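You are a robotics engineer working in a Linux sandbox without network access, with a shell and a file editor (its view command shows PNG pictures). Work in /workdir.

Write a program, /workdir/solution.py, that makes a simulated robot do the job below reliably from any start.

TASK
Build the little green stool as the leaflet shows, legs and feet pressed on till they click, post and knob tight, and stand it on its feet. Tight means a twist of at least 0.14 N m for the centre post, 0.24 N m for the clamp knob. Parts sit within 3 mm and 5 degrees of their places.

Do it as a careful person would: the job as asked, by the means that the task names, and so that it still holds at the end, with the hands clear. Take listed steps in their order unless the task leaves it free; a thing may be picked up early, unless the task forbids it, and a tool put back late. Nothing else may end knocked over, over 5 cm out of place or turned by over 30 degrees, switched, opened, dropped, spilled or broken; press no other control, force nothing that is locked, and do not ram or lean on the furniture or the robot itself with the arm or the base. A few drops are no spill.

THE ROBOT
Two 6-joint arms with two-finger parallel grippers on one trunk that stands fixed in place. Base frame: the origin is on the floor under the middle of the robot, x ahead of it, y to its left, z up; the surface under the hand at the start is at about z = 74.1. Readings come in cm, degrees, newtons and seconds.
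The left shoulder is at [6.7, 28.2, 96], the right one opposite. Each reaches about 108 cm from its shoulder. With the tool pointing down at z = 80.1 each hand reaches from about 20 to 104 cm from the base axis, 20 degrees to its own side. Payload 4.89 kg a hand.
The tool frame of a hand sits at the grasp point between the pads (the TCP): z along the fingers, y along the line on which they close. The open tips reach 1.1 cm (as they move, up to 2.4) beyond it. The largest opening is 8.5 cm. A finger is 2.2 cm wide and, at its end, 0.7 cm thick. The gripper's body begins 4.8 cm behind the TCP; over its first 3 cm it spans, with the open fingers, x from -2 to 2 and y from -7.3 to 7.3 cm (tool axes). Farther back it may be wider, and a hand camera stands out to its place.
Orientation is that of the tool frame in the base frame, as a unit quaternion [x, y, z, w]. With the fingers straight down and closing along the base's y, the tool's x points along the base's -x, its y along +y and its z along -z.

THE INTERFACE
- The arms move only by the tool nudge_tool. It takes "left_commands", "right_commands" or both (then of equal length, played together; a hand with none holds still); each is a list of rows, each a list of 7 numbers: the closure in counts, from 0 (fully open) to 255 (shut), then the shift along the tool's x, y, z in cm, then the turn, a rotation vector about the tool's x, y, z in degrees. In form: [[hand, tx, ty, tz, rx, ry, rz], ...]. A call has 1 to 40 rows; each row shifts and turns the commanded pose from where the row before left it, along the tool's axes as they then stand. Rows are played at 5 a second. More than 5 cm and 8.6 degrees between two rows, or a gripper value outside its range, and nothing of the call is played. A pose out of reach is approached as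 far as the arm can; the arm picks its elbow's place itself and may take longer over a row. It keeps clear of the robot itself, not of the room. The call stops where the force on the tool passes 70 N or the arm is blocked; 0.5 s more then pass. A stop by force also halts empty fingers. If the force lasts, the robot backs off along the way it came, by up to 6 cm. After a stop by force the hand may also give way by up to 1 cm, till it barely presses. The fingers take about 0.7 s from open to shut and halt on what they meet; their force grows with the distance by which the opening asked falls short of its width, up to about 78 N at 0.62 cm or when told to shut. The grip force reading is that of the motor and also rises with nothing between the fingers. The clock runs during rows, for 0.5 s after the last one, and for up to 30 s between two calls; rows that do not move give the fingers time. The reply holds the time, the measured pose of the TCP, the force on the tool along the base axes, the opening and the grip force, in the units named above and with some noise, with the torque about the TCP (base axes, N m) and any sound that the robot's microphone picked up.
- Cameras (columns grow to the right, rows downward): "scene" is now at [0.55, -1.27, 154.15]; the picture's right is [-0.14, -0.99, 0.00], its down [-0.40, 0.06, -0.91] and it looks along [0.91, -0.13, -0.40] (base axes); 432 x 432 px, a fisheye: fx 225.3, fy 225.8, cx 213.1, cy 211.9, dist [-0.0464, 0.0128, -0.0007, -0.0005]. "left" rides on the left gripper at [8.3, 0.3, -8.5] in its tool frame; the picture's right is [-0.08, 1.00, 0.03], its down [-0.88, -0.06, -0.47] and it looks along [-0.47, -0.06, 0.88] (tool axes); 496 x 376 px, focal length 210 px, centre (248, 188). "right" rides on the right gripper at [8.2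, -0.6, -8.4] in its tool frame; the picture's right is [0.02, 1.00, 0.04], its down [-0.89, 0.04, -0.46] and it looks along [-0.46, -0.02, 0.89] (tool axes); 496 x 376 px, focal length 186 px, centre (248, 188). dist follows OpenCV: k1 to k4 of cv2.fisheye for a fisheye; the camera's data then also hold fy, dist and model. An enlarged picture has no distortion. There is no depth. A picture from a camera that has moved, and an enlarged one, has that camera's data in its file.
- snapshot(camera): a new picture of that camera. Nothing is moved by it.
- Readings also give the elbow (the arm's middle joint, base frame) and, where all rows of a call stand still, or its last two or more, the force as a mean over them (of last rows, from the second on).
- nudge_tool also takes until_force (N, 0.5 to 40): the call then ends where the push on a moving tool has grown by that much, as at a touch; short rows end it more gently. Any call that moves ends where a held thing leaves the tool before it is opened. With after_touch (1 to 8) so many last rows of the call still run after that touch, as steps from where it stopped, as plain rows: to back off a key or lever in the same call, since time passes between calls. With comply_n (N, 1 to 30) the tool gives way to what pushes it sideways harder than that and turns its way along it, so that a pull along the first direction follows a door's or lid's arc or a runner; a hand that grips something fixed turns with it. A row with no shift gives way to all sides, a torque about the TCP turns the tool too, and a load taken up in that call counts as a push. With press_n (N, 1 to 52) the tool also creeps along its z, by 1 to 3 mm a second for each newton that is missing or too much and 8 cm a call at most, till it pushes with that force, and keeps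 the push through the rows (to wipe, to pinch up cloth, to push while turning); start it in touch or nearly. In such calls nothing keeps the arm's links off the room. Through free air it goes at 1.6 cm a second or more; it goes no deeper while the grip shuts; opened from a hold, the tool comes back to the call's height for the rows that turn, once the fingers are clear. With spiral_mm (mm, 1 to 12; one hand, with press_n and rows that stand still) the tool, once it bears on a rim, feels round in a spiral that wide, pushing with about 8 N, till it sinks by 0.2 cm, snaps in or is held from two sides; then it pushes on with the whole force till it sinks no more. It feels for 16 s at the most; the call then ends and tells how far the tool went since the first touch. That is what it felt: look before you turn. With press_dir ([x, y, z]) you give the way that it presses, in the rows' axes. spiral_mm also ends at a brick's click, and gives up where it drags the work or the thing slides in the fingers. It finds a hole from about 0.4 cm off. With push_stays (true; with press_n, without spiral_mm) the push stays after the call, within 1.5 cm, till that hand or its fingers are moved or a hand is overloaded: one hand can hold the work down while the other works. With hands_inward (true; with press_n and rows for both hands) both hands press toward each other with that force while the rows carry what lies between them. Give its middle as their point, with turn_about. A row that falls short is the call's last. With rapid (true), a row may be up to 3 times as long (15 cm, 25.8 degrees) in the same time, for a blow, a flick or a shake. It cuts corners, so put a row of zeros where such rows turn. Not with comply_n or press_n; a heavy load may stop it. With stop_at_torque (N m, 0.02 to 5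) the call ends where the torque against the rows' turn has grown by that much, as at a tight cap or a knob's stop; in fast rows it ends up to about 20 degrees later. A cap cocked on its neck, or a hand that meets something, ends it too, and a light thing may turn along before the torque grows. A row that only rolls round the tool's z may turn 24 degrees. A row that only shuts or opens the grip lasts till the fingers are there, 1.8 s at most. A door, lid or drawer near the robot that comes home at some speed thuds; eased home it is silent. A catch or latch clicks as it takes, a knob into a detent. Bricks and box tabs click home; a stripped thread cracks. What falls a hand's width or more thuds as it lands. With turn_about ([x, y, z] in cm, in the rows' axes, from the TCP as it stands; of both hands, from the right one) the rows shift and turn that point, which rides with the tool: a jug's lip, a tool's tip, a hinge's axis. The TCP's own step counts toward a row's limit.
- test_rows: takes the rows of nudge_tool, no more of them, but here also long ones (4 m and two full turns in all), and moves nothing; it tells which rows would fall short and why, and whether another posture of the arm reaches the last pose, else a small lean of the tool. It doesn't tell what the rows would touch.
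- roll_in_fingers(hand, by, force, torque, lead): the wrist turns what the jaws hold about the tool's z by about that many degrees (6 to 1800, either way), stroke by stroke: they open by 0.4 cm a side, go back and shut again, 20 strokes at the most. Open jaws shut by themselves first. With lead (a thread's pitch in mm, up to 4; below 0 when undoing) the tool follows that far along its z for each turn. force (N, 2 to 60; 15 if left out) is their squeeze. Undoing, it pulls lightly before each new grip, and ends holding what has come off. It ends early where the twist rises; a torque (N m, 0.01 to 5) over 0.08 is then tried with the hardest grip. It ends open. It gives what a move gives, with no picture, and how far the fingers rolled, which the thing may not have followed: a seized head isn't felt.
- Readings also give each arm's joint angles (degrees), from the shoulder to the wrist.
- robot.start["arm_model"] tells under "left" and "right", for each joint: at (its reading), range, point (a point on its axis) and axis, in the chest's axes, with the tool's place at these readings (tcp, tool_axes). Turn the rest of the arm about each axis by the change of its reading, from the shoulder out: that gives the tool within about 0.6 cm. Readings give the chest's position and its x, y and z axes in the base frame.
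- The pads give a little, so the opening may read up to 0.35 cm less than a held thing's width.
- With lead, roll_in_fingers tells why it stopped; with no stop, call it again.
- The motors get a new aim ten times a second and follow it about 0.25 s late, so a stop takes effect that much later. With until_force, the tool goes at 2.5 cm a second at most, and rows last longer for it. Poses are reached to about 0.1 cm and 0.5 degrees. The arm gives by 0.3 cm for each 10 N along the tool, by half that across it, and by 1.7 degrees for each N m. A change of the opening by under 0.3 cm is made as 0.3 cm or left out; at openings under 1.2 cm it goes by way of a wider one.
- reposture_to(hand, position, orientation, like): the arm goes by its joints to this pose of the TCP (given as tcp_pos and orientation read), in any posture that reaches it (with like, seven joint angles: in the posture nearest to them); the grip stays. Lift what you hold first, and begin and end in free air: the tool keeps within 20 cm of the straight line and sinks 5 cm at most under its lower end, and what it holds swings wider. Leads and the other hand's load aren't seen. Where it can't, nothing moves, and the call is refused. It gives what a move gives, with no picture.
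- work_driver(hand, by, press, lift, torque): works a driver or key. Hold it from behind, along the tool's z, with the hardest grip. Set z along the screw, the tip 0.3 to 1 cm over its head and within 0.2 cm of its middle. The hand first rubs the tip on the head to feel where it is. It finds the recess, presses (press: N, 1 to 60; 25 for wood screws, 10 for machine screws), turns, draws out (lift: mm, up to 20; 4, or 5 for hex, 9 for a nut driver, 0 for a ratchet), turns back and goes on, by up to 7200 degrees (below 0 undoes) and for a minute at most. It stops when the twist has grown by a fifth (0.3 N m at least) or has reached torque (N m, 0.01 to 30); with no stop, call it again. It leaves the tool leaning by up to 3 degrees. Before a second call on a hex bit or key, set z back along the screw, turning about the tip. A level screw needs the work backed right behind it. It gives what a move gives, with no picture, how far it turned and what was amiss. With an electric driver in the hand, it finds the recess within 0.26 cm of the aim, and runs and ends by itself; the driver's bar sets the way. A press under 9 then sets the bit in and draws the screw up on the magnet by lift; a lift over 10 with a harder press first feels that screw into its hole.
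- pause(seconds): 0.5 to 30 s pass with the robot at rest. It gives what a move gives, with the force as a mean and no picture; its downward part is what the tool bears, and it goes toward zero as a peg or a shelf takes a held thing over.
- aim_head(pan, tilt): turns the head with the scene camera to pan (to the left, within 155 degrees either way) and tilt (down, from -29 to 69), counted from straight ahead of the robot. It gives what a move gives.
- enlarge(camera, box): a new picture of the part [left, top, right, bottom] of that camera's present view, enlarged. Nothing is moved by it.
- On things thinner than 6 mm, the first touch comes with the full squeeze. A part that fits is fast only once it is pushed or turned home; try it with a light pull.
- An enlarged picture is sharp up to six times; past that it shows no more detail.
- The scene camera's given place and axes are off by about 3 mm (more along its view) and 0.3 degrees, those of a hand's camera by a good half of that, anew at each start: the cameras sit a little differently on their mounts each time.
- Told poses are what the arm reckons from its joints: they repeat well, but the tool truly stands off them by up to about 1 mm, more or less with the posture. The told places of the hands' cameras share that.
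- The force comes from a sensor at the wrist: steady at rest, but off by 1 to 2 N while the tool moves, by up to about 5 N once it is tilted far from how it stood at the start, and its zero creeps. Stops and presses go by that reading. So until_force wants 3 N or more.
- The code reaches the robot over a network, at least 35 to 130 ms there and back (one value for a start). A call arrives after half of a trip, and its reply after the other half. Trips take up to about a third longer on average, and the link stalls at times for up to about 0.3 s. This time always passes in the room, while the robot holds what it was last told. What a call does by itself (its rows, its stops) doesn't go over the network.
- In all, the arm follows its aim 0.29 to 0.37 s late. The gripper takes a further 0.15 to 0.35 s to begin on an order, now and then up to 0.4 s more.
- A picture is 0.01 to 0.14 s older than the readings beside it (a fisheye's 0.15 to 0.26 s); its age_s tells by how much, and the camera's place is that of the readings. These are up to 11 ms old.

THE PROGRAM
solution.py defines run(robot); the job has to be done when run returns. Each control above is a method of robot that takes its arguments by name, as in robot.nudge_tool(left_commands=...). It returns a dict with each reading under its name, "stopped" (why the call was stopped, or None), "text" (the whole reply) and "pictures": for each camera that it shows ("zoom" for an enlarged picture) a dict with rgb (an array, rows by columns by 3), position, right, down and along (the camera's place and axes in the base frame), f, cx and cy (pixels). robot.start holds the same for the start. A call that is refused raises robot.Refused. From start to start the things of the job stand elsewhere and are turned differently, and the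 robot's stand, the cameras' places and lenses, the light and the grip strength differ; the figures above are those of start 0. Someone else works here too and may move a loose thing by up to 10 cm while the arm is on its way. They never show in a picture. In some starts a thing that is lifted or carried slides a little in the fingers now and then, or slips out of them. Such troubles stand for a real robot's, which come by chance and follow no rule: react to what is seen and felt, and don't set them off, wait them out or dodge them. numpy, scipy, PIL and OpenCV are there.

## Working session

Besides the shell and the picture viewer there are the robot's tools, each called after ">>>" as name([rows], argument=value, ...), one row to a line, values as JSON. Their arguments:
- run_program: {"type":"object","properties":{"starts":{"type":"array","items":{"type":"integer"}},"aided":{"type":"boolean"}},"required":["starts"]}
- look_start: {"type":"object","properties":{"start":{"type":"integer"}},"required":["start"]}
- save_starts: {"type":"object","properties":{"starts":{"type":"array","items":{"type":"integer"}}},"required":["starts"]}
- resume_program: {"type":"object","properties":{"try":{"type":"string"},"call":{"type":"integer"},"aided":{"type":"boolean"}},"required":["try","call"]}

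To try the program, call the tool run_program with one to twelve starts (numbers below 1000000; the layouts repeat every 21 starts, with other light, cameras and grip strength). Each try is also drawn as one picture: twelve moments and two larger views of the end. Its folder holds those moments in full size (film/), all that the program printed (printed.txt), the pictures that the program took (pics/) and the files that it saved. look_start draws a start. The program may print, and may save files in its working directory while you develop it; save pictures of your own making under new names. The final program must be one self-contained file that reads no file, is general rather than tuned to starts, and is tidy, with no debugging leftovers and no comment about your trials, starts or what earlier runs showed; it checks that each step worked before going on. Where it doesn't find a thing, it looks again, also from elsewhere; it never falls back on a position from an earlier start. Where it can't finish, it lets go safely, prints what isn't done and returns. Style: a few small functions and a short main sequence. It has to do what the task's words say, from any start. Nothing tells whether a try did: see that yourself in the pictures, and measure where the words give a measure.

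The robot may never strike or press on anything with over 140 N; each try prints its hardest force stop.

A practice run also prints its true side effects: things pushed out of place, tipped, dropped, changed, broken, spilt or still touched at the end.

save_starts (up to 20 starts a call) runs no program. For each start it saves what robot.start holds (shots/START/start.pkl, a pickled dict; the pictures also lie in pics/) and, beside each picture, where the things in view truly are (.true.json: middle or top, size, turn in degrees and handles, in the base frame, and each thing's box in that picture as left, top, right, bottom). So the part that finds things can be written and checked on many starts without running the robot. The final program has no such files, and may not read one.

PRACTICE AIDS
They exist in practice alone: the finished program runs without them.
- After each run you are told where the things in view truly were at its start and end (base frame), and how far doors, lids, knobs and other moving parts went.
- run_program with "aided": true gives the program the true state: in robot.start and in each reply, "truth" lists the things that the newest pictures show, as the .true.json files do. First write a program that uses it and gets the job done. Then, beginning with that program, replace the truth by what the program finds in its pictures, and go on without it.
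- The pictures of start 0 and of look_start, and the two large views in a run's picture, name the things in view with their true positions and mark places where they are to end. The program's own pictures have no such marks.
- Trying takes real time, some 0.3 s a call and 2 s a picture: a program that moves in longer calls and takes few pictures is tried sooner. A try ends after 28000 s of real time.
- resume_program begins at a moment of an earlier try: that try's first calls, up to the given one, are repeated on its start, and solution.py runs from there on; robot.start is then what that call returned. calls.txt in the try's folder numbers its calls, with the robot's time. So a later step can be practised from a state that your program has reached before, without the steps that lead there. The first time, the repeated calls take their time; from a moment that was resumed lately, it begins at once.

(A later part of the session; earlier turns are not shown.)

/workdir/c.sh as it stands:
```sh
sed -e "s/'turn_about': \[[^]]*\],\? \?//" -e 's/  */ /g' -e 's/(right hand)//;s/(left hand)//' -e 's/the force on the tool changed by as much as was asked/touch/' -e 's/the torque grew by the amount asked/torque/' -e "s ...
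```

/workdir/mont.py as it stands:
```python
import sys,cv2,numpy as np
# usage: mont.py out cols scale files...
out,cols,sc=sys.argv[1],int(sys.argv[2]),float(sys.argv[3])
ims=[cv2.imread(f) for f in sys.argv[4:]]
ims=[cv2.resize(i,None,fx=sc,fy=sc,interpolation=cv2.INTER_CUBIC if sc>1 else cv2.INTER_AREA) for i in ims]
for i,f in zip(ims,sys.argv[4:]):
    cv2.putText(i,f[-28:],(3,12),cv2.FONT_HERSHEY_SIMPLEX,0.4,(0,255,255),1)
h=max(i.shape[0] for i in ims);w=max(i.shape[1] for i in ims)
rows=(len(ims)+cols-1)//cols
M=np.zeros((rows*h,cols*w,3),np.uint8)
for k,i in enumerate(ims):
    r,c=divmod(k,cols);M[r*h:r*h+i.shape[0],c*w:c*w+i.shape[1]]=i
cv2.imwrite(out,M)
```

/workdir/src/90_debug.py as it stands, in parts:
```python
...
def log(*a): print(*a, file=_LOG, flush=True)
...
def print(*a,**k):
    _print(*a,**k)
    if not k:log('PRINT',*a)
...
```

>>> run_program(starts=[84,85,87,91,96,93,94,95,97,98,99,100])

```text
start 84: the program ran to its end; ended at 999 s after 608 calls; force stops 0; side effects: none; picture: runs/055_start84/film.png
truly, at the start (base frame, cm): stool seat middle [76.5, -11.6, 75.9], turned -103.0 degrees; cross brace middle [76.2, -54.3, 75.8], turned -158.0 degrees; centre post middle [67.8, 19.5, 76.1], turned 19.0 degrees; stool leg middle [74.5, 31.6, 75.9], turned 139.0 degrees; stool leg middle [75.8, 13.9, 82.1], turned -60.0 degrees; stool leg middle [87.5, 30.8, 75.6], turned 179.0 degrees; stool leg middle [93.7, 18.9, 75.6], turned 81.0 degrees; clamp knob middle [63.4, 10.4, 75.8], turned -104.0 degrees; rubber foot middle [66.3, -30.0, 76.0], turned -119.0 degrees; rubber foot middle [61.8, -45.1, 76.0], turned 179.0 degrees; rubber foot middle [69.6, -35.3, 76.0], turned -117.0 degrees; rubber foot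 middle [74.2, -36.0, 76.0], turned 69.0 degrees; stool leg insert middle [76.1, 18.7, 75.6], turned -99.0 degrees; stool brace insert middle [76.8, -40.9, 74.8], turned -106.0 degrees
truly, at the end (base frame, cm): stool seat middle [80.0, -10.7, 87.9], turned -167.0 degrees; cross brace middle [79.9, -10.7, 80.5], turned -167.0 degrees; stool leg middle [70.3, -6.8, 82.0], turned 91.0 degrees; stool leg middle [86.9, -2.9, 82.0], turned 53.0 degrees; stool leg middle [73.1, -18.4, 82.0], turned 102.0 degrees; rubber foot middle [86.9, -2.9, 75.2], turned 17.0 degrees; rubber foot middle [70.3, -6.8, 75.2], turned 14.0 degrees; rubber foot middle [73.1, -18.4, 75.2], turned -50.0 degrees
Mishap: the leg is no longer where it was seen.
The stool is built and stands on its feet.

start 85: the program ran to its end; ended at 1233 s after 718 calls; force stops 0; side effects: none; picture: runs/055_start85/film.png
truly, at the start (base frame, cm): stool seat middle [82.2, -6.9, 76.0], turned -79.0 degrees; cross brace middle [92.9, -42.0, 75.9], turned 1.0 degrees; centre post middle [81.5, 6.5, 75.5], turned 101.0 degrees; stool leg middle [71.0, 25.9, 76.5], turned -47.0 degrees; stool leg middle [71.1, 18.6, 76.5], turned -36.0 degrees; stool leg middle [93.9, 43.6, 75.7], turned -124.0 degrees; stool leg middle [99.0, 30.7, 75.7], turned -103.0 degrees; clamp knob middle [73.6, -46.5, 75.9], turned -44.0 degrees; rubber foot middle [75.5, 15.7, 76.1], turned 19.0 degrees; rubber foot middle [70.0, -35.3, 76.0], turned 121.0 degrees; rubber foot middle [95.7, -25.0, 75.3], turned -21.0 degrees; rubber foot middle [65.4, -46.3, 75.9], turned 44.0 degrees; stool brace insert middle [79.6, -37.1, 74.8], turned -86.0 degrees; stool leg insert middle [81.0, 21.1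, 75.7], turned -77.0 degrees
truly, at the end (base frame, cm): stool seat middle [81.6, -6.2, 87.9], turned 31.0 degrees; cross brace middle [81.5, -6.1, 80.5], turned -149.0 degrees; stool leg middle [85.8, 3.2, 82.1], turned -39.0 degrees; stool leg middle [77.4, -15.5, 82.1], turned -161.0 degrees; stool leg middle [71.3, -5.3, 82.1], turned 131.0 degrees; rubber foot middle [77.4, -15.5, 75.3], turned -172.0 degrees; rubber foot middle [85.8, 3.2, 75.3], turned -176.0 degrees; rubber foot middle [71.3, -5.3, 75.3], turned -129.0 degrees
Mishap: the seat was not felt where it was seen.
Mishap: the post slipped out of the left hand.
The stool is built and stands on its feet.

start 87: the program ran to its end; ended at 1728 s after 967 calls; force stops 0; side effects: none; picture: runs/055_start87/film.png
truly, at the start (base frame, cm): stool seat middle [87.1, -12.3, 75.5], turned -43.0 degrees; cross brace middle [90.3, -47.7, 75.7], turned 38.0 degrees; centre post middle [76.5, -1.4, 75.0], turned 136.0 degrees; stool leg middle [84.4, 37.2, 75.2], turned -86.0 degrees; stool leg middle [77.4, 18.1, 76.0], turned -3.0 degrees; stool leg middle [106.2, 12.5, 75.2], turned -154.0 degrees; stool leg middle [91.8, 13.0, 81.6], turned 3.0 degrees; clamp knob middle [70.6, 21.6, 75.4], turned -114.0 degrees; rubber foot middle [75.0, -31.8, 75.6], turned 76.0 degrees; rubber foot middle [67.4, -46.1, 75.6], turned 119.0 degrees; rubber foot middle [75.8, -39.1, 75.6], turned -105.0 degrees; rubber foot middle [69.0, -35.4, 75.6], turned -78.0 degrees; stool brace insert middle [81.7, -39.8, 74.4], turned -107.0 degrees; stool leg insert middle [82.8, 17.1, 75.2], turned -85.0 degrees
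truly, at the end (base frame, cm): stool seat middle [82.8, -9.9, 87.4], turned 177.0 degrees; cross brace middle [82.8, -9.9, 80.0], turned 177.0 degrees; stool leg middle [74.1, -15.4, 81.6], turned -133.0 degrees; stool leg middle [90.9, -16.2, 81.6], turned -179.0 degrees; stool leg middle [91.5, -4.4, 81.6], turned -29.0 degrees; stool leg middle [74.7, -3.5, 81.6], turned 129.0 degrees; rubber foot middle [91.5, -4.4, 74.8], turned -63.0 degrees; rubber foot middle [74.1, -15.4, 74.8], turned 164.0 degrees; rubber foot middle [74.7, -3.5, 74.8], turned -77.0 degrees; rubber foot middle [90.9, -16.2, 74.8], turned 90.0 degrees
Mishap: the post slipped out of the left hand.
Mishap: the post is no longer where it was seen.
Mishap: the knob did not go on.
Mishap: the knob is no longer where it was seen.
Mishap: the knob did not go on.
The stool is built and stands on its feet.

start 91: the program ran to its end; ended at 1048 s after 605 calls; force stops 0; side effects: none; picture: runs/055_start91/film.png
truly, at the start (base frame, cm): stool seat middle [89.9, -11.7, 75.8], turned -147.0 degrees; cross brace middle [99.4, -50.8, 75.7], turned -118.0 degrees; centre post middle [66.2, 18.6, 76.0], turned 4.0 degrees; stool leg middle [65.6, 10.1, 75.9], turned -97.0 degrees; stool leg middle [92.6, 3.1, 75.5], turned 101.0 degrees; stool leg middle [93.5, 29.9, 75.5], turned -88.0 degrees; stool leg middle [87.3, 17.2, 81.7], turned 8.0 degrees; clamp knob middle [74.6, -52.7, 75.7], turned -67.0 degrees; rubber foot middle [79.7, -33.2, 75.9], turned 169.0 degrees; rubber foot middle [69.1, 7.4, 75.8], turned -18.0 degrees; rubber foot middle [78.0, -40.8, 75.9], turned -70.0 degrees; rubber foot middle [74.7, -46.5, 75.9], turned 102.0 degrees; stool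 brace insert middle [88.9, -46.3, 74.7], turned -105.0 degrees; stool leg insert middle [77.8, 18.4, 75.5], turned -69.0 degrees
truly, at the end (base frame, cm): stool seat middle [84.7, -13.2, 87.3], turned 24.0 degrees; cross brace middle [84.7, -13.2, 80.1], turned 24.0 degrees; stool leg middle [79.6, -21.8, 81.6], turned 162.0 degrees; stool leg middle [89.8, -4.6, 81.6], turned 3.0 degrees; stool leg middle [74.9, -11.3, 81.6], turned -149.0 degrees; rubber foot middle [89.8, -4.6, 75.1], turned -130.0 degrees; rubber foot middle [74.9, -11.3, 75.1], turned -141.0 degrees; rubber foot middle [79.6, -21.8, 75.1], turned -86.0 degrees
The stool is built and stands on its feet.

start 96: the program ran to its end; ended at 1035 s after 622 calls; force stops 0; side effects: none; picture: runs/055_start96/film.png
truly, at the start (base frame, cm): stool seat middle [87.6, -3.9, 75.5], turned -4.0 degrees; cross brace middle [88.2, -34.6, 75.7], turned 139.0 degrees; centre post middle [86.7, 46.9, 75.0], turned 45.0 degrees; stool leg middle [74.6, 35.6, 75.9], turned 3.0 degrees; stool leg middle [75.3, 23.1, 75.9], turned -31.0 degrees; stool leg middle [103.8, 21.5, 75.2], turned -77.0 degrees; stool leg middle [101.3, 17.7, 80.6], turned -154.0 degrees; clamp knob middle [84.1, 14.1, 74.6], turned -98.0 degrees; rubber foot middle [74.6, -27.0, 75.6], turned 69.0 degrees; rubber foot middle [68.9, -42.0, 75.6], turned 82.0 degrees; rubber foot middle [64.6, -25.4, 75.6], turned 85.0 degrees; rubber foot middle [68.9, -37.4, 75.6], turned -169.0 degrees; stool brace insert middle [79.0, -31.7, 74.4], turned -84.0 degrees; stool leg insert middle [84.0, 27.5, 75.2], turned -106.0 degrees
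truly, at the end (base frame, cm): stool seat middle [80.0, 0.8, 86.9], turned -3.0 degrees; cross brace middle [79.9, 0.8, 79.8], turned 177.0 degrees; stool leg middle [72.2, 7.0, 81.3], turned -15.0 degrees; stool leg middle [88.4, 6.0, 81.3], turned 8.0 degrees; stool leg middle [71.5, -4.5, 81.3], turned 15.0 degrees; rubber foot middle [72.2, 7.0, 74.8], turned -95.0 degrees; rubber foot middle [88.4, 6.0, 74.8], turned 3.0 degrees; rubber foot middle [71.5, -4.5, 74.8], turned -25.0 degrees
The stool is built and stands on its feet.

start 93: the program ran to its end; ended at 986 s after 576 calls; force stops 0; side effects: none; picture: runs/055_start93/film.png
truly, at the start (base frame, cm): stool seat middle [81.9, -23.1, 76.2], turned -168.0 degrees; cross brace middle [83.4, -60.8, 76.3], turned -93.0 degrees; centre post middle [66.3, 17.1, 76.5], turned 40.0 degrees; stool leg middle [69.5, -3.3, 76.7], turned 167.0 degrees; stool leg middle [90.9, 0.0, 76.7], turned 130.0 degrees; stool leg middle [93.5, 10.2, 81.6], turned -3.0 degrees; stool leg middle [93.6, 17.6, 76.0], turned -57.0 degrees; clamp knob middle [65.1, -45.0, 76.1], turned -144.0 degrees; rubber foot middle [71.4, -39.1, 76.3], turned 93.0 degrees; rubber foot middle [60.1, -57.9, 76.3], turned -43.0 degrees; rubber foot middle [70.0, 7.3, 76.3], turned -24.0 degrees; rubber foot middle [57.8, -52.7, 76.0], turned 41.0 degrees; stool leg insert middle [76.9, 8.1, 76.0], turned -88.0 degrees; stool brace insert middle [74.7, -51.8, 75.1], turned -109.0 degrees
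truly, at the end (base frame, cm): stool seat middle [78.8, -19.9, 88.2], turned -141.0 degrees; cross brace middle [78.7, -19.9, 80.8], turned 39.0 degrees; stool leg middle [81.6, -10.0, 82.3], turned -93.0 degrees; stool leg middle [75.9, -29.8, 82.3], turned -93.0 degrees; stool leg middle [68.5, -20.5, 82.3], turned 102.0 degrees; clamp knob middle [78.8, -19.9, 79.3], turned 41.0 degrees; rubber foot middle [81.6, -10.0, 75.5], turned -28.0 degrees; rubber foot middle [75.9, -29.8, 75.5], turned -148.0 degrees; rubber foot middle [68.5, -20.5, 75.5], turned 129.0 degrees
The stool is built and stands on its feet.

start 94: the program ran to its end; ended at 984 s after 583 calls; force stops 0; side effects: none; picture: runs/055_start94/film.png
truly, at the start (base frame, cm): stool seat middle [79.6, -22.9, 76.6], turned -164.0 degrees; cross brace middle [78.5, -57.7, 76.8], turned -121.0 degrees; centre post middle [74.3, 7.6, 77.0], turned -58.0 degrees; stool leg middle [74.0, 14.6, 82.6], turned -177.0 degrees; stool leg middle [93.9, -8.9, 76.3], turned 101.0 degrees; stool leg middle [88.3, 31.2, 76.3], turned 89.0 degrees; stool leg middle [97.9, 7.5, 76.3], turned 22.0 degrees; clamp knob middle [64.2, -2.0, 75.7], turned 28.0 degrees; rubber foot middle [66.8, -43.5, 76.7], turned 92.0 degrees; rubber foot middle [58.5, -61.9, 76.7], turned -55.0 degrees; rubber foot middle [59.2, -52.4, 76.7], turned 27.0 degrees; rubber foot middle [61.6, -41.1, 76.7], turned -45.0 degrees; stool brace insert middle [70.9, -55.1, 75.6], turned -107.0 degrees; stool leg insert middle [80.7, 6.9, 76.3], turned -88.0 degrees
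truly, at the end (base frame, cm): stool seat middle [77.0, -18.6, 88.2], turned -179.0 degrees; cross brace middle [77.0, -18.6, 81.0], turned -179.0 degrees; stool leg middle [68.9, -24.4, 82.5], turned 86.0 degrees; stool leg middle [68.7, -12.9, 82.5], turned 5.0 degrees; stool leg middle [85.1, -12.7, 82.5], turned -176.0 degrees; rubber foot middle [68.9, -24.4, 75.9], turned 79.0 degrees; rubber foot middle [85.1, -12.7, 75.9], turned 79.0 degrees; rubber foot middle [68.7, -12.9, 75.9], turned 132.0 degrees
The stool is built and stands on its feet.

start 95: the program ran to its end; ended at 1092 s after 616 calls; force stops 0; side effects: none; picture: runs/055_start95/film.png
truly, at the start (base frame, cm): stool seat middle [81.4, -0.5, 76.3], turned -80.0 degrees; cross brace middle [88.2, -38.2, 76.4], turned 160.0 degrees; centre post middle [69.5, 28.7, 76.6], turned 120.0 degrees; stool leg middle [69.8, 22.3, 76.8], turned -10.0 degrees; stool leg middle [70.6, 13.3, 76.0], turned -91.0 degrees; stool leg middle [100.8, 32.0, 76.0], turned -175.0 degrees; stool leg middle [104.1, 23.0, 76.0], turned -30.0 degrees; clamp knob middle [67.8, 37.4, 76.2], turned -25.0 degrees; rubber foot middle [65.7, -24.1, 76.3], turned 77.0 degrees; rubber foot middle [68.9, -42.7, 76.3], turned -175.0 degrees; rubber foot middle [68.0, -35.7, 76.3], turned -119.0 degrees; rubber foot middle [72.0, -24.9, 76.3], turned 125.0 degrees; stool leg insert middle [79.6, 29.2, 76.0], turned -85.0 degrees; stool brace insert middle [78.4, -30.2, 75.1], turned -78.0 degrees
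truly, at the end (base frame, cm): stool seat middle [81.0, 0.7, 88.7], turned -153.0 degrees; cross brace middle [80.9, 0.6, 81.0], turned -153.0 degrees; stool leg middle [75.9, -8.7, 82.6], turned 143.0 degrees; stool leg middle [70.4, 2.2, 82.6], turned -104.0 degrees; stool leg middle [86.0, 10.1, 82.6], turned 44.0 degrees; rubber foot middle [75.9, -8.7, 75.6], turned -135.0 degrees; rubber foot middle [86.0, 10.1, 75.6], turned 102.0 degrees; rubber foot middle [70.4, 2.2, 75.6], turned -36.0 degrees
Mishap: the fingers met something beside the post.
The stool is built and stands on its feet.

start 97: the program ran to its end; ended at 1154 s after 645 calls; force stops 0; side effects: none; picture: runs/055_start97/film.png
truly, at the start (base frame, cm): stool seat middle [87.5, -1.7, 75.1], turned -80.0 degrees; cross brace middle [94.7, -43.2, 75.2], turned 121.0 degrees; centre post middle [64.4, 30.5, 75.4], turned -19.0 degrees; stool leg middle [68.8, 37.6, 75.5], turned 44.0 degrees; stool leg middle [85.7, 12.6, 74.8], turned -90.0 degrees; stool leg middle [96.6, 24.7, 74.8], turned 100.0 degrees; stool leg middle [85.9, 22.1, 81.3], turned -61.0 degrees; clamp knob middle [69.4, 21.3, 75.0], turned 135.0 degrees; rubber foot middle [69.1, -26.3, 75.2], turned 145.0 degrees; rubber foot middle [77.4, -41.8, 75.2], turned 120.0 degrees; rubber foot middle [80.1, -29.5, 75.2], turned -5.0 degrees; rubber foot middle [71.9, -36.3, 75.2], turned -171.0 degrees; stool leg insert middle [76.9, 26.5, 74.8], turned -87.0 degrees; stool brace insert middle [85.7, -33.8, 74.0], turned -74.0 degrees
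truly, at the end (base frame, cm): stool seat middle [81.7, -0.7, 87.2], turned 1.0 degrees; cross brace middle [81.7, -0.7, 79.7], turned 1.0 degrees; stool leg middle [73.0, 5.2, 81.3], turned 125.0 degrees; stool leg middle [90.2, 5.5, 81.3], turned -85.0 degrees; stool leg middle [73.2, -6.9, 81.3], turned -106.0 degrees; rubber foot middle [73.0, 5.2, 74.4], turned -38.0 degrees; rubber foot middle [73.2, -6.9, 74.4], turned -171.0 degrees; rubber foot middle [90.2, 5.5, 74.4], turned 107.0 degrees
The stool is built and stands on its feet.

start 98: the program ran to its end; ended at 1049 s after 617 calls; force stops 0; side effects: none; picture: runs/055_start98/film.png
truly, at the start (base frame, cm): stool seat middle [87.5, 9.3, 76.2], turned -126.0 degrees; cross brace middle [86.7, -23.3, 76.2], turned 94.0 degrees; centre post middle [64.1, 44.5, 76.4], turned 180.0 degrees; stool leg middle [74.6, 28.1, 76.2], turned -154.0 degrees; stool leg middle [83.0, 51.5, 82.1], turned -48.0 degrees; stool leg middle [99.1, 40.5, 75.9], turned -46.0 degrees; stool leg middle [91.7, 54.2, 75.9], turned 117.0 degrees; clamp knob middle [74.5, -8.7, 76.1], turned 56.0 degrees; rubber foot middle [74.3, -28.5, 76.3], turned 5.0 degrees; rubber foot middle [73.8, -20.7, 76.3], turned -113.0 degrees; rubber foot middle [72.9, -14.4, 76.3], turned -162.0 degrees; rubber foot middle [67.3, 30.3, 76.2], turned 93.0 degrees; stool leg insert middle [77.7, 40.5, 75.9], turned -81.0 degrees; stool brace insert middle [83.4, -19.1, 75.1], turned -94.0 degrees
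truly, at the end (base frame, cm): stool seat middle [82.0, 11.7, 87.7], turned -148.0 degrees; cross brace middle [82.0, 11.7, 80.6], turned 31.0 degrees; stool leg middle [72.0, 12.3, 82.1], turned 156.0 degrees; stool leg middle [86.0, 20.8, 82.1], turned 65.0 degrees; stool leg middle [78.1, 2.5, 82.1], turned 122.0 degrees; rubber foot middle [78.1, 2.5, 75.5], turned 127.0 degrees; rubber foot middle [72.0, 12.3, 75.5], turned -36.0 degrees; rubber foot middle [86.0, 20.8, 75.5], turned -76.0 degrees; desk fan vanes middle [45.3, -75.3, 121.9], turned to 0.0 degrees (shut 0.0, open 180.0); desk fan speed dial middle [45.1, -72.5, 100.1], turned to 0.0 degrees (shut 0.0, open 120.0)
truly, parts that move: desk fan vanes turns from 0 (shut) to 180 (open) degrees: 0 at the start, 0 to 0 on the way, 0 at the end; desk fan speed dial turns from 0 (shut) to 120 (open) degrees: 0 at the start, 0 to 0 on the way, 0 at the end
The stool is built and stands on its feet.

start 99: the program ran to its end; ended at 1025 s after 605 calls; force stops 0; side effects: none; picture: runs/055_start99/film.png
truly, at the start (base frame, cm): stool seat middle [85.7, -16.5, 75.5], turned -166.0 degrees; cross brace middle [89.7, -40.0, 75.6], turned -122.0 degrees; centre post middle [80.9, -4.5, 75.0], turned 96.0 degrees; stool leg middle [70.0, 19.5, 76.0], turned -74.0 degrees; stool leg middle [92.9, 36.7, 75.3], turned 78.0 degrees; stool leg middle [98.0, 7.0, 75.3], turned -119.0 degrees; stool leg middle [99.7, 16.5, 80.9], turned 103.0 degrees; clamp knob middle [74.0, -53.3, 75.4], turned -149.0 degrees; rubber foot middle [73.9, 12.3, 75.6], turned -16.0 degrees; rubber foot middle [72.2, -57.7, 75.6], turned -106.0 degrees; rubber foot middle [71.8, -42.2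, 75.6], turned -103.0 degrees; rubber foot middle [67.9, -43.8, 75.6], turned 0.0 degrees; stool leg insert middle [80.5, 13.1, 75.3], turned -85.0 degrees
truly, at the end (base frame, cm): stool seat middle [80.7, -16.7, 87.4], turned -167.0 degrees; cross brace middle [80.7, -16.7, 80.0], turned -167.0 degrees; stool leg middle [71.3, -12.9, 81.5], turned 32.0 degrees; stool leg middle [87.6, -9.2, 81.5], turned 151.0 degrees; stool leg middle [73.9, -24.3, 81.5], turned -123.0 degrees; rubber foot middle [73.9, -24.3, 74.8], turned -47.0 degrees; rubber foot middle [87.6, -9.2, 74.8], turned -179.0 degrees; rubber foot middle [71.3, -12.9, 74.8], turned -44.0 degrees
Mishap: the post is no longer where it was seen.
The stool is built and stands on its feet.

start 100: the program ran to its end; ended at 1107 s after 646 calls; force stops 0; side effects: none; picture: runs/055_start100/film.png
truly, at the start (base frame, cm): stool seat middle [83.5, -4.9, 75.1], turned 86.0 degrees; cross brace middle [84.2, -43.9, 75.2], turned 172.0 degrees; centre post middle [77.6, 20.0, 75.3], turned 48.0 degrees; stool leg middle [74.4, 22.7, 75.6], turned 54.0 degrees; stool leg middle [76.3, 31.0, 75.6], turned 24.0 degrees; stool leg middle [100.4, 34.9, 74.8], turned -4.0 degrees; stool leg middle [101.3, 24.0, 74.8], turned -96.0 degrees; clamp knob middle [68.2, 23.8, 74.2], turned -22.0 degrees; rubber foot middle [67.3, -29.2, 75.2], turned 12.0 degrees; rubber foot middle [67.7, -47.1, 75.2], turned 93.0 degrees; rubber foot middle [69.4, -36.0, 75.2], turned 65.0 degrees; rubber foot middle [66.7, -39.7, 75.2], turned -133.0 degrees; stool leg insert middle [83.0, 22.5, 74.8], turned -95.0 degrees
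truly, at the end (base frame, cm): stool seat middle [81.2, -7.4, 86.8], turned 148.0 degrees; cross brace middle [81.3, -7.5, 79.5], turned -32.0 degrees; stool leg middle [85.2, -16.7, 81.0], turned -73.0 degrees; stool leg middle [91.3, -6.8, 81.0], turned -95.0 degrees; stool leg middle [71.1, -8.0, 81.0], turned 64.0 degrees; stool leg middle [77.2, 1.9, 81.0], turned 74.0 degrees; rubber foot middle [85.2, -16.7, 74.4], turned -28.0 degrees; rubber foot middle [91.3, -6.8, 74.4], turned -30.0 degrees; rubber foot middle [77.2, 1.9, 74.4], turned -17.0 degrees; rubber foot middle [71.1, -8.0, 74.4], turned -179.0 degrees
Mishap: there is no way to hand the post over.
Mishap: the post is no longer where it was seen.
The stool is built and stands on its feet.
```

```bash
cd /workdir; cp -r src /tmp/src_v9; awk '/== mount knob/{n++} /== tighten knob/{exit} n>=1' runs/055_start87/log.txt | grep "^SEEN\|^PRINT\|^HOME\|^FAST\|torque\|== set_down\|until_force': 4\|^LOAD" | sh c.sh 125 | sed 's/{press_n: 10, stop_at_torque: 0.192}/T/;s/{until_force: 4}/F/;s/^LOAD knob.* q/LOAD q/;s/op3.*//' | cut -c1-95
```

```text
SEEN knob [70.5 21.57 75.38] ax[-0.02 -0. 1. ] q0.95 q2 0.96 hole 0.00 -1.00
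LOAD q0.88 held [-0.13 -0.07 2.75] [-0. 0. -1.]
LOAD q0.91 held [-0.24 -0.06 2.21] [-0. 0. -1.]
HOME [ 74.59 -11.84 85.67]
 #383 t665 F L9 [74.6, -11.8, 85.76] F[0.9, 0.2, -0.6] Mz-0.01 
 #384 t678 T L39 [74.7, -11.68, 85.77] F[-2.7, 0.0, 10.4] Mz0.09 
FAST False seat [ 75.41 -11.41 75.28] ax[-0.01 0. 1. ] q0.63
LOAD q0.92 held [-0.19 -0.09 0.91] [-0. 0. -1.]
HOME [ 75.16 -11.44 84.34]
 #400 t697 F L9 [75.15, -11.44, 85.78] F[0.0, 0.4, -0.1] Mz-0.02 
 #401 t703 T L24 [75.37, -11.42, 85.75] F[1.1, -0.1, 1.5] Mz-0.04 
FAST False seat [ 75.48 -10.78 75.39] ax[-0.01 -0. 1. ] q0.66
LOAD q0.24 held [-0.5 -0.09 0.54] [-0. 0. -1.]
HOME [ 74.99 -10.86 83.95]
 #417 t719 F L10 [74.96, -10.84, 85.77] F[0.4, -0.5, 0.2] Mz-0.01 
 #418 t728 T L24 [75.88, -11.01, 85.76] F[-2.6, 0.7, 10.3] Mz0.12 
FAST False seat [ 75.94 -10.58 75.27] ax[-0.01 0.01 1. ] q0.60
PRINT Mishap: the knob did not go on.
LOAD q0.89 held [-0.15 -0.11 -1.26] [-0.02 -0. 1. ]
== set_down real 818
 #436 t756 F L17 [79.94, 34.15, 76.03] F[0.7, -0.9, 0.4] Mz0.0 
SEEN knob [81.3 35.56 75.04] ax[ 0.7 0.43 -0.57] q0.71 q2 0.79 hole -1.00 0.31
LOAD q0.28 held [0.86 0.01 1.68] [-1. -0.01 0. ]
== set_down real 848
 #453 t790 F L17 [81.0, 34.0, 77.14] F[0.2, -1.1, 1.0] Mz-0.01 
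PRINT Mishap: the knob is no longer where it was seen.
SEEN knob [80.04 33.97 75.26] ax[ 0.73 0.68 -0.08] q0.77 q2 0.74 hole -1.00 -1.00
LOAD q0.89 held [ 1.26 -0.05 1.66] [-0.84 0. -0.55]
== set_down real 888
 #483 t844 F L17 [81.08, 31.99, 76.23] F[-2.3, -0.8, 1.6] Mz-0.14 
SEEN knob [81.07 32.55 75.41] ax[-0.02 -1. -0.1 ] q0.72 q2 0.77 hole -1.00 -1.00
LOAD q0.85 held [ 0.8 -0. 1.94] [-0.72 0. -0.7 ]
== set_down real 913
 #500 t875 F L17 [80.35, 34.58, 76.1] F[4.4, 0.8, -0.1] Mz-0.34 
SEEN knob [81.05 33.84 74.29] ax[-0.01 -0.01 -1. ] q0.94 q2 0.94 hole -1.00 0.31
LOAD q0.79 held [-0.98 -0.06 2.62] [0.73 0. 0.68]
== set_down real 938
 #517 t909 F L17 [77.5, 37.37, 77.09] F[2.4, -4.5, -3.5] Mz-0.44 
SEEN knob [76.49 36.72 75.1 ] ax[-0.73 -0.54 -0.42] q0.35 q2 0.40 hole -1.00 -1.00
LOAD q0.54 held [ 2.65 -0.05 0.33] [-0.88 0. -0.47]
== set_down real 972
 #534 t955 F L17 [80.07, 32.43, 76.67] F[-1.6, -0.4, 1.8] Mz-0.06 
SEEN knob [80.03 34.72 74.84] ax[ 0. -0.04 1. ] q0.96 q2 0.97 hole 0.00 -1.00
LOAD q0.90 held [ 0.02 -0.1 2.82] [-0. 0. -1.]
LOAD q0.87 held [-0.1 -0.09 2.71] [-0. 0. -1.]
HOME [ 75.9 -10.72 86.11]
 #558 t992 F L9 [75.92, -10.73, 86.63] F[-0.1, -0.5, 0.0] Mz-0.01 
 #559 t1000 T L40 [75.92, -10.87, 86.65] F[-1.9, -3.3, 9.7] Mz0.01 
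FAST False seat [ 75.69 -10.15 75.35] ax[-0.01 0.01 1. ] q0.62
LOAD q0.91 held [-0.21 -0.09 2.4 ] [ 0. 0. -1.]
HOME [ 75.75 -10.37 85.79]
 #575 t1020 F L9 [75.79, -10.4, 86.42] F[0.0, -0.1, 0.7] Mz-0.01 
 #576 t1029 T L40 [75.76, -10.44, 86.4] F[-2.0, -4.1, 9.2] Mz0.02 
FAST False seat [75.61 -9.78 75.35] ax[-0.01 0.01 1. ] q0.61
LOAD q0.90 held [-0.25 -0.08 2.22] [ 0. 0. -1.]
HOME [ 75.71 -10.01 85.6 ]
 #592 t1049 F L9 [75.75, -9.97, 86.42] F[1.1, -1.4, -0.5] Mz-0.01 
 #593 t1058 T L40 [75.7, -10.08, 86.43] F[-3.8, -4.7, 11.6] Mz0.03 
FAST False seat [75.49 -9.44 75.31] ax[-0.01 0.01 1. ] q0.60
PRINT Mishap: the knob did not go on.
LOAD q0.89 held [-0.17 -0.09 0.76] [ 0. -0. 1.]
== set_down real 1180
 #611 t1085 F L17 [80.15, 34.26, 76.01] F[0.4, -0.8, -0.2] Mz0.0 
SEEN knob [80.14 34.09 74.12] ax[ 0.03 0. -1. ] q0.75 q2 0.76 hole -1.00 -1.00
LOAD q0.97 held [ 0.5 -0.07 1.88] [-0.7 0. 0.72]
== set_down real 1209
 #628 t1122 F L17 [73.74, 39.25, 76.83] F[-1.0, -4.9, -1.4] Mz-0.39 
SEEN knob [72.04 39.59 75.16] ax[-0.94 0.33 -0.08] q0.76 q2 0.76 hole -1.00 -1.00
LOAD q0.87 held [0.45 0.01 2.45] [-0.73 0. -0.68]
== set_down real 1240
 #645 t1157 F L17 [77.6, 34.53, 76.07] F[0.9, 2.3, 2.4] Mz-0.15 
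SEEN knob [78.28 34.71 74.36] ax[ 0.02 0. -1. ] q0.94 q2 0.95 hole -1.00 0.32
LOAD q0.87 held [ 0.45 -0.1 1.62] [-0.69 0. 0.72]
== set_down real 1266
 #662 t1190 F L17 [70.64, 30.96, 76.67] F[-0.5, 1.7, 2.8] Mz-0.16 
SEEN knob [71.94 31.51 75.23] ax[0.77 0.64 0.05] q0.93 q2 0.94 hole -1.00 -1.00
LOAD q0.95 held [ 0.74 -0.11 1.91] [-0.72 -0. -0.69]
== set_down real 1297
 #679 t1225 F L17 [79.15, 33.96, 76.1] F[1.1, 1.4, 2.4] Mz-0.12 
SEEN knob [79.92 34.26 74.59] ax[0.01 0.01 1. ] q0.96 q2 0.96 hole 0.00 -1.00
LOAD q0.90 held [ 0.03 -0.08 2.55] [-0. 0. -1.]
LOAD q0.83 held [ 0.01 -0.07 2.62] [-0. 0. -1.]
HOME [75.41 -9.49 85.99]
 #703 t1259 F L9 [75.41, -9.49, 86.67] F[-0.3, -0.2, 0.6] Mz0.0 
 #704 t1267 T L40 [75.45, -9.46, 86.55] F[-1.1, -0.1, 10.4] Mz0.02 
FAST True seat [75.44 -9.42 76.28] ax[-0. 0. 1.] q0.55
```

```bash
cd /workdir; awk '/== mount post/{n++} /== tighten post/{exit} n>=1' runs/055_start100/log.txt | grep "^SEEN\|^PRINT\|^HOME\|^FAST\|==\|^LOAD\|^ *post" | sh c.sh 125 | head -30
```

```text
== mount post real 70
== pick real 70
SEEN seat [83.5 -4.88 75.16] ax[0. 0. 1.] q0.87 q2 0.92 
== set_down real 89
== pick real 97
SEEN post [77.3 19.22 75.12] ax[ 0.55 0.83 -0.05] q0.76 q2 0.70 
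LOAD post [77.51 18.59 79.53] ax[ 0.54 0.84 -0.07] q0.91 held [1.52 0.01 0.82] [-1. 0.01 0.02]
== hand_over real 139
LOAD post [87.97 11.75 83.98] ax[0. 0.28 0.96] q0.69 held [ 0.66 -0.05 2.31] [-0.48 0.01 -0.88]
PRINT Mishap: there is no way to hand the post over.
== free_hands real 150
== mount post real 167
LOAD post [ 70.18 28.01 111.2 ] ax[ 0.02 -0.82 0.57] q0.37 held [ 0.66 -0.05 2.32] [-0.48 0.01 -0.88]
== set_down real 170
== pick real 183
PRINT Mishap: the post is no longer where it was seen.
== free_hands real 187
 post [80.22 40.14 75. ] ax[ 0.87 -0.5 0.03] q0.60 
== mount post real 199
== pick real 199
SEEN post [80.02 40.26 74.59] ax[ 0.87 -0.5 -0.01] q0.92 q2 0.95 
LOAD post [79.87 40.32 78.54] ax[ 0.87 -0.5 -0.03] q0.91 held [ 2.04 -0. 1.26] [-1. 0. 0.]
== hand_over real 218
LOAD post [89.08 8.32 83.13] ax[ 0.01 -0.7 0.72] q0.60 held [ 2.01 -0.01 1.28] [-1. 0. -0.01]
LOAD post [88.8 8.1 83.3] ax[-0.03 -0.7 0.71] q0.67 held [ 0.19 -0.01 6.29] [-0.01 0. -1. ]
== line_up real 239
LOAD post [73.05 -9.31 81.6 ] ax[-0. -0.02 1. ] q0.71 held [ 0.24 -0.03 6.26] [-0.01 0. -1. ]
HOME [72.82 -9.09 81.49]
FAST True seat [73.02 -9.13 76.14] ax[-0. -0. 1.] q0.81
```

```bash
cd /workdir/runs/055_start87; ls v03[6-9]*load* v04[01]*load* v05[4-9]*load* v069*load* | tr '\n' ' '; python ../../mont.py /tmp/m.png 2 0.85 $(ls v03[7-9]*load* v04[01]*load* | head -4) $(ls v05[5-8]*load* | tail -3) $(ls v069*load* | tail -1); sed -n '/#383 /,/#394 /p;/#558 /,/#568 /p' log.txt | sh ../../c.sh 150
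```

```text
v0374_load.jpg v0377_load.jpg v0394_load.jpg v0411_load.jpg v0549_load.jpg v0552_load.jpg v0569_load.jpg v0586_load.jpg v0694_load.jpg v0697_load.jpg  #383 t665 {until_force: 4} L9 [74.6, -11.8, 85.76] F[0.9, 0.2, -0.6] Mz-0.01 op3.28/40 q7=154
 #384 t678 {press_n: 10, stop_at_torque: 0.192} L39 [74.7, -11.68, 85.77] F[-2.7, 0.0, 10.4] Mz0.09 op3.25/39 q7=-158
 #385 t680 L4 [74.78, -11.71, 85.78] F[0.7, -0.9, -0.6] Mz-0.01 op3.25/39 q7=-158
 #386 t681 L4 [74.79, -11.69, 86.99] F[0.8, -1.1, -1.7] Mz-0.02 op3.25/40 q7=-158
 #389 t683 {until_force: 9} L5 [74.77, -11.69, 85.8] F[-0.3, -0.3, -1.4] Mz0.0 op3.25/40 q7=-158
FAST False seat [ 75.41 -11.41 75.28] ax[-0.01 0. 1. ] q0.63
 #390 t685 L4 [74.77, -11.69, 85.79] F[-0.5, -0.2, -1.1] Mz0.0 op3.25/40 q7=-158
 #391 t686 L2 [74.79, -11.68, 87.24] F[0.0, -1.0, -1.3] Mz-0.03 op3.25/40 q7=-158
== line_up real 707
 #392 t689 L11 [74.62, -11.35, 88.19] F[0.3, -0.7, -1.3] Mz0.0 op3.25/40 q7=-71
 #558 t992 {until_force: 4} L9 [75.92, -10.73, 86.63] F[-0.1, -0.5, 0.0] Mz-0.01 op3.28/39 q7=167 stopped in row 9 : touch
 #559 t1000 {press_n: 10, stop_at_torque: 0.192} L40 [75.92, -10.87, 86.65] F[-1.9, -3.3, 9.7] Mz0.01 op3.28/40 q7=-153
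 #560 t1002 L4 [75.95, -10.71, 86.66] F[-0.5, -2.8, 3.3] Mz-0.01 op3.28/40 q7=-154
 #561 t1004 L4 [75.97, -10.67, 87.65] F[0.6, -0.3, -1.2] Mz-0.03 op3.28/40 q7=-154
 #564 t1005 {until_force: 9} L4 [76.0, -10.71, 86.67] F[0.6, -0.9, -0.6] Mz-0.01 op3.28/40 q7=-154
FAST False seat [ 75.69 -10.15 75.35] ax[-0.01 0.01 1. ] q0.62
 #565 t1007 L4 [76.0, -10.7, 86.67] F[0.4, -0.7, -0.7] Mz-0.01 op3.28/40 q7=-154
 #566 t1008 L2 [76.0, -10.71, 88.15] F[0.9, -1.0, -1.4] Mz-0.03 op3.28/40 q7=-154
== line_up real 1076
 #567 t1011 L11 [75.98, -10.48, 88.66] F[0.7, -1.3, -0.7] Mz0.0 op3.28/40 q7=-74
```

View /tmp/m.png

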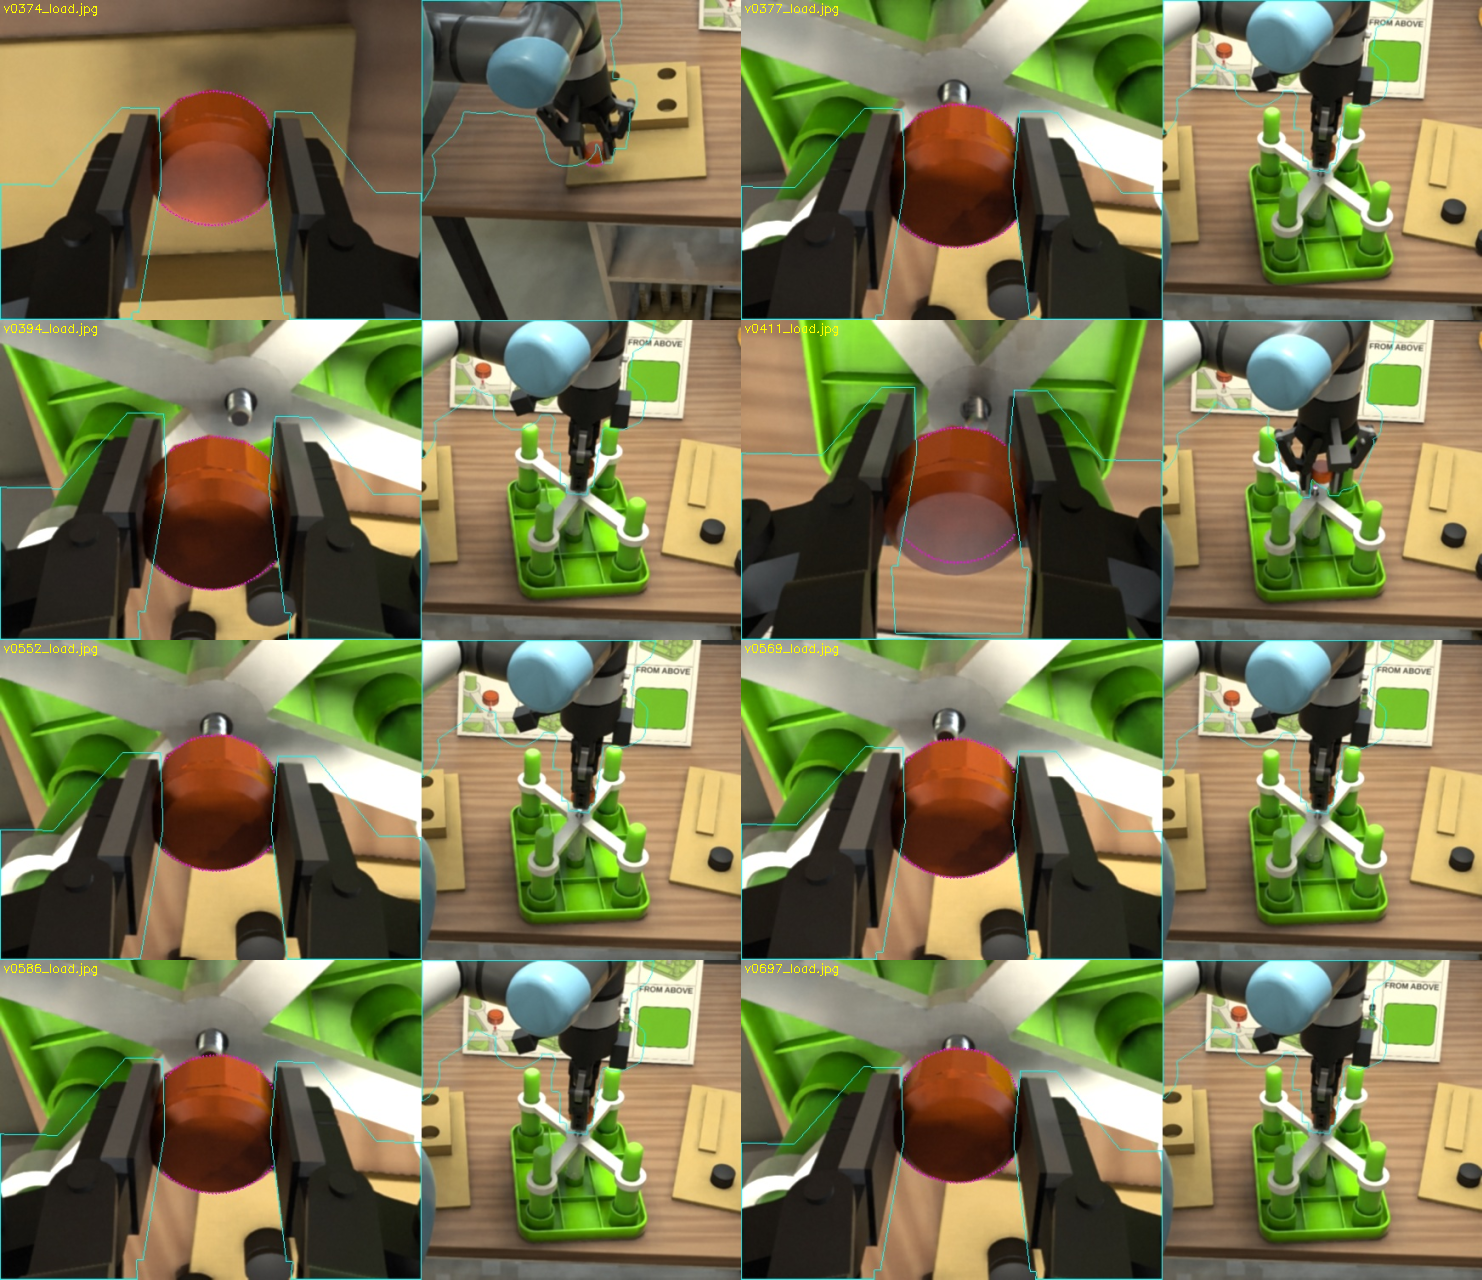

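```bash
cd /workdir; cat > st6.py <<'E'
import glob,re,sys
num=lambda s:[float(x) for x in re.findall(r'-?\d+\.?\d*',s)]
for d in sorted(glob.glob(sys.argv[1])):
    L=open(d+'/log.txt').read().split('\n');out=[];kind=None
    for i,l in enumerate(L):
        if l.startswith('SURVEY'):table,sc=num(l)[:2]
        if l.startswith('LOAD'):kind=l.split()[1];held=num(l.split('held')[1])
        if l.startswith('HOME') and kind==sys.argv[2]:
            h=num(l)[2];seq=[];res='-'
            for m in L[i+1:]:
                if m.startswith('FAST'):res=m.split()[1][0];break
                if m.startswith(('==','PRINT')):break
                if re.search("until_force': [45]|torque|spiral",m):seq.append(num(re.search(r'[LR]\d+ (\[.*?\])',m)[1])[2]-h)
            out.append('%s x%.2f z%.2f '%(res,held[0],held[2])+'/'.join('%.2f'%v for v in seq))
    print(d[5:].replace('start',''),' | '.join(out))
E
python st6.py 'runs/05[135]_*' knob | paste - - | cut -c1-260; python st6.py 'runs/055_*' post | paste - -
```

```text
051_71 T x0.08 z2.58 0.65/0.54	051_72 T x-0.18 z2.66 0.76/0.66
051_73 T x-0.07 z2.56 0.62/0.53	051_74 F x0.05 z2.76 1.46/1.26 | F x0.05 z2.76 1.45/1.26 | F x0.05 z2.76 1.48/1.26 | T x-0.14 z2.89 0.52/0.40
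051_75 	051_76 T x-0.02 z2.62 0.53/0.43
051_77 T x0.03 z2.53 1.06/0.70	051_78 T x-0.03 z2.64 0.58/0.46
051_79 T x-0.05 z2.72 0.93/0.74	051_80 T x-0.06 z2.57 0.52/0.42
051_81 T x-0.02 z2.74 0.74/0.64	051_82 
053_103 T x-0.18 z2.99 0.80/0.44	053_83 T x-0.19 z2.74 0.69/0.56
053_84 T x-0.14 z2.66 0.84/0.73	053_85 
053_86 T x-0.08 z2.72 0.63/0.52	053_87 
053_88 T x-0.12 z2.63 0.63/0.50	053_89 T x-0.07 z2.65 0.66/0.58
053_90 T x0.07 z2.60 0.72/0.60	053_91 
053_92 T x-0.15 z2.78 0.52/0.43	053_96 F x-0.44 z3.52 0.97/0.98 | F x-0.47 z3.55 0.93/0.94 | F x-0.47 z3.54 0.92/0.92 | T x-0.34 z3.36 1.11/0.72
055_100 T x-0.00 z2.52 0.86/0.71	055_84 T x-0.07 z2.56 0.84/0.75
055_85 T x-0.13 z2.39 0.57/0.47	055_87 F x-0.24 z2.21 0.09/0.10 | F x-0.19 z0.91 1.44/1.41 | F x-0.50 z0.54 1.82/1.81 | F x-0.10 z2.71 0.52/0.54 | F x-0.21 z2.40 0.63/0.61 | F x-0.25 z2.22 0.82/0.83 | T x0.01 z2.62 0.68/0.56
055_91 T x-0.09 z2.66 0.49/0.39	055_93 T x-0.07 z2.81 0.69/0.56
055_94 T x-0.05 z2.59 0.96/0.48	055_95 T x-0.01 z2.67 0.62/0.51
055_96 T x-0.01 z2.64 0.67/0.55	055_97 T x-0.10 z2.77 0.54/0.37
055_98 T x-0.11 z2.76 0.71/0.62	055_99 T x-0.02 z2.54 0.59/0.49
055_100 T x0.24 z6.26 0.35/0.23	055_84 T x0.02 z6.38 1.15/0.31/0.19
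055_85 T x0.12 z6.72 0.44/0.28	055_87 T x0.08 z6.43 0.47/0.33
055_91 T x0.10 z6.34 0.26/0.16	055_93 T x0.05 z6.41 0.32/0.21
055_94 T x0.22 z6.76 1.00/0.27/0.17	055_95 T x0.14 z6.77 1.26/0.44/0.34
055_96 T x0.26 z5.77 1.43/0.67/0.54	055_97 - x0.14 z6.53 1.24/1.25/1.24/1.21/1.23/1.23/1.24/1.23/1.23 | T x0.10 z6.57 1.17/0.47/0.33
055_98 T x0.10 z5.91 0.44/0.34	055_99 T x0.15 z6.51 0.33/0.24
```

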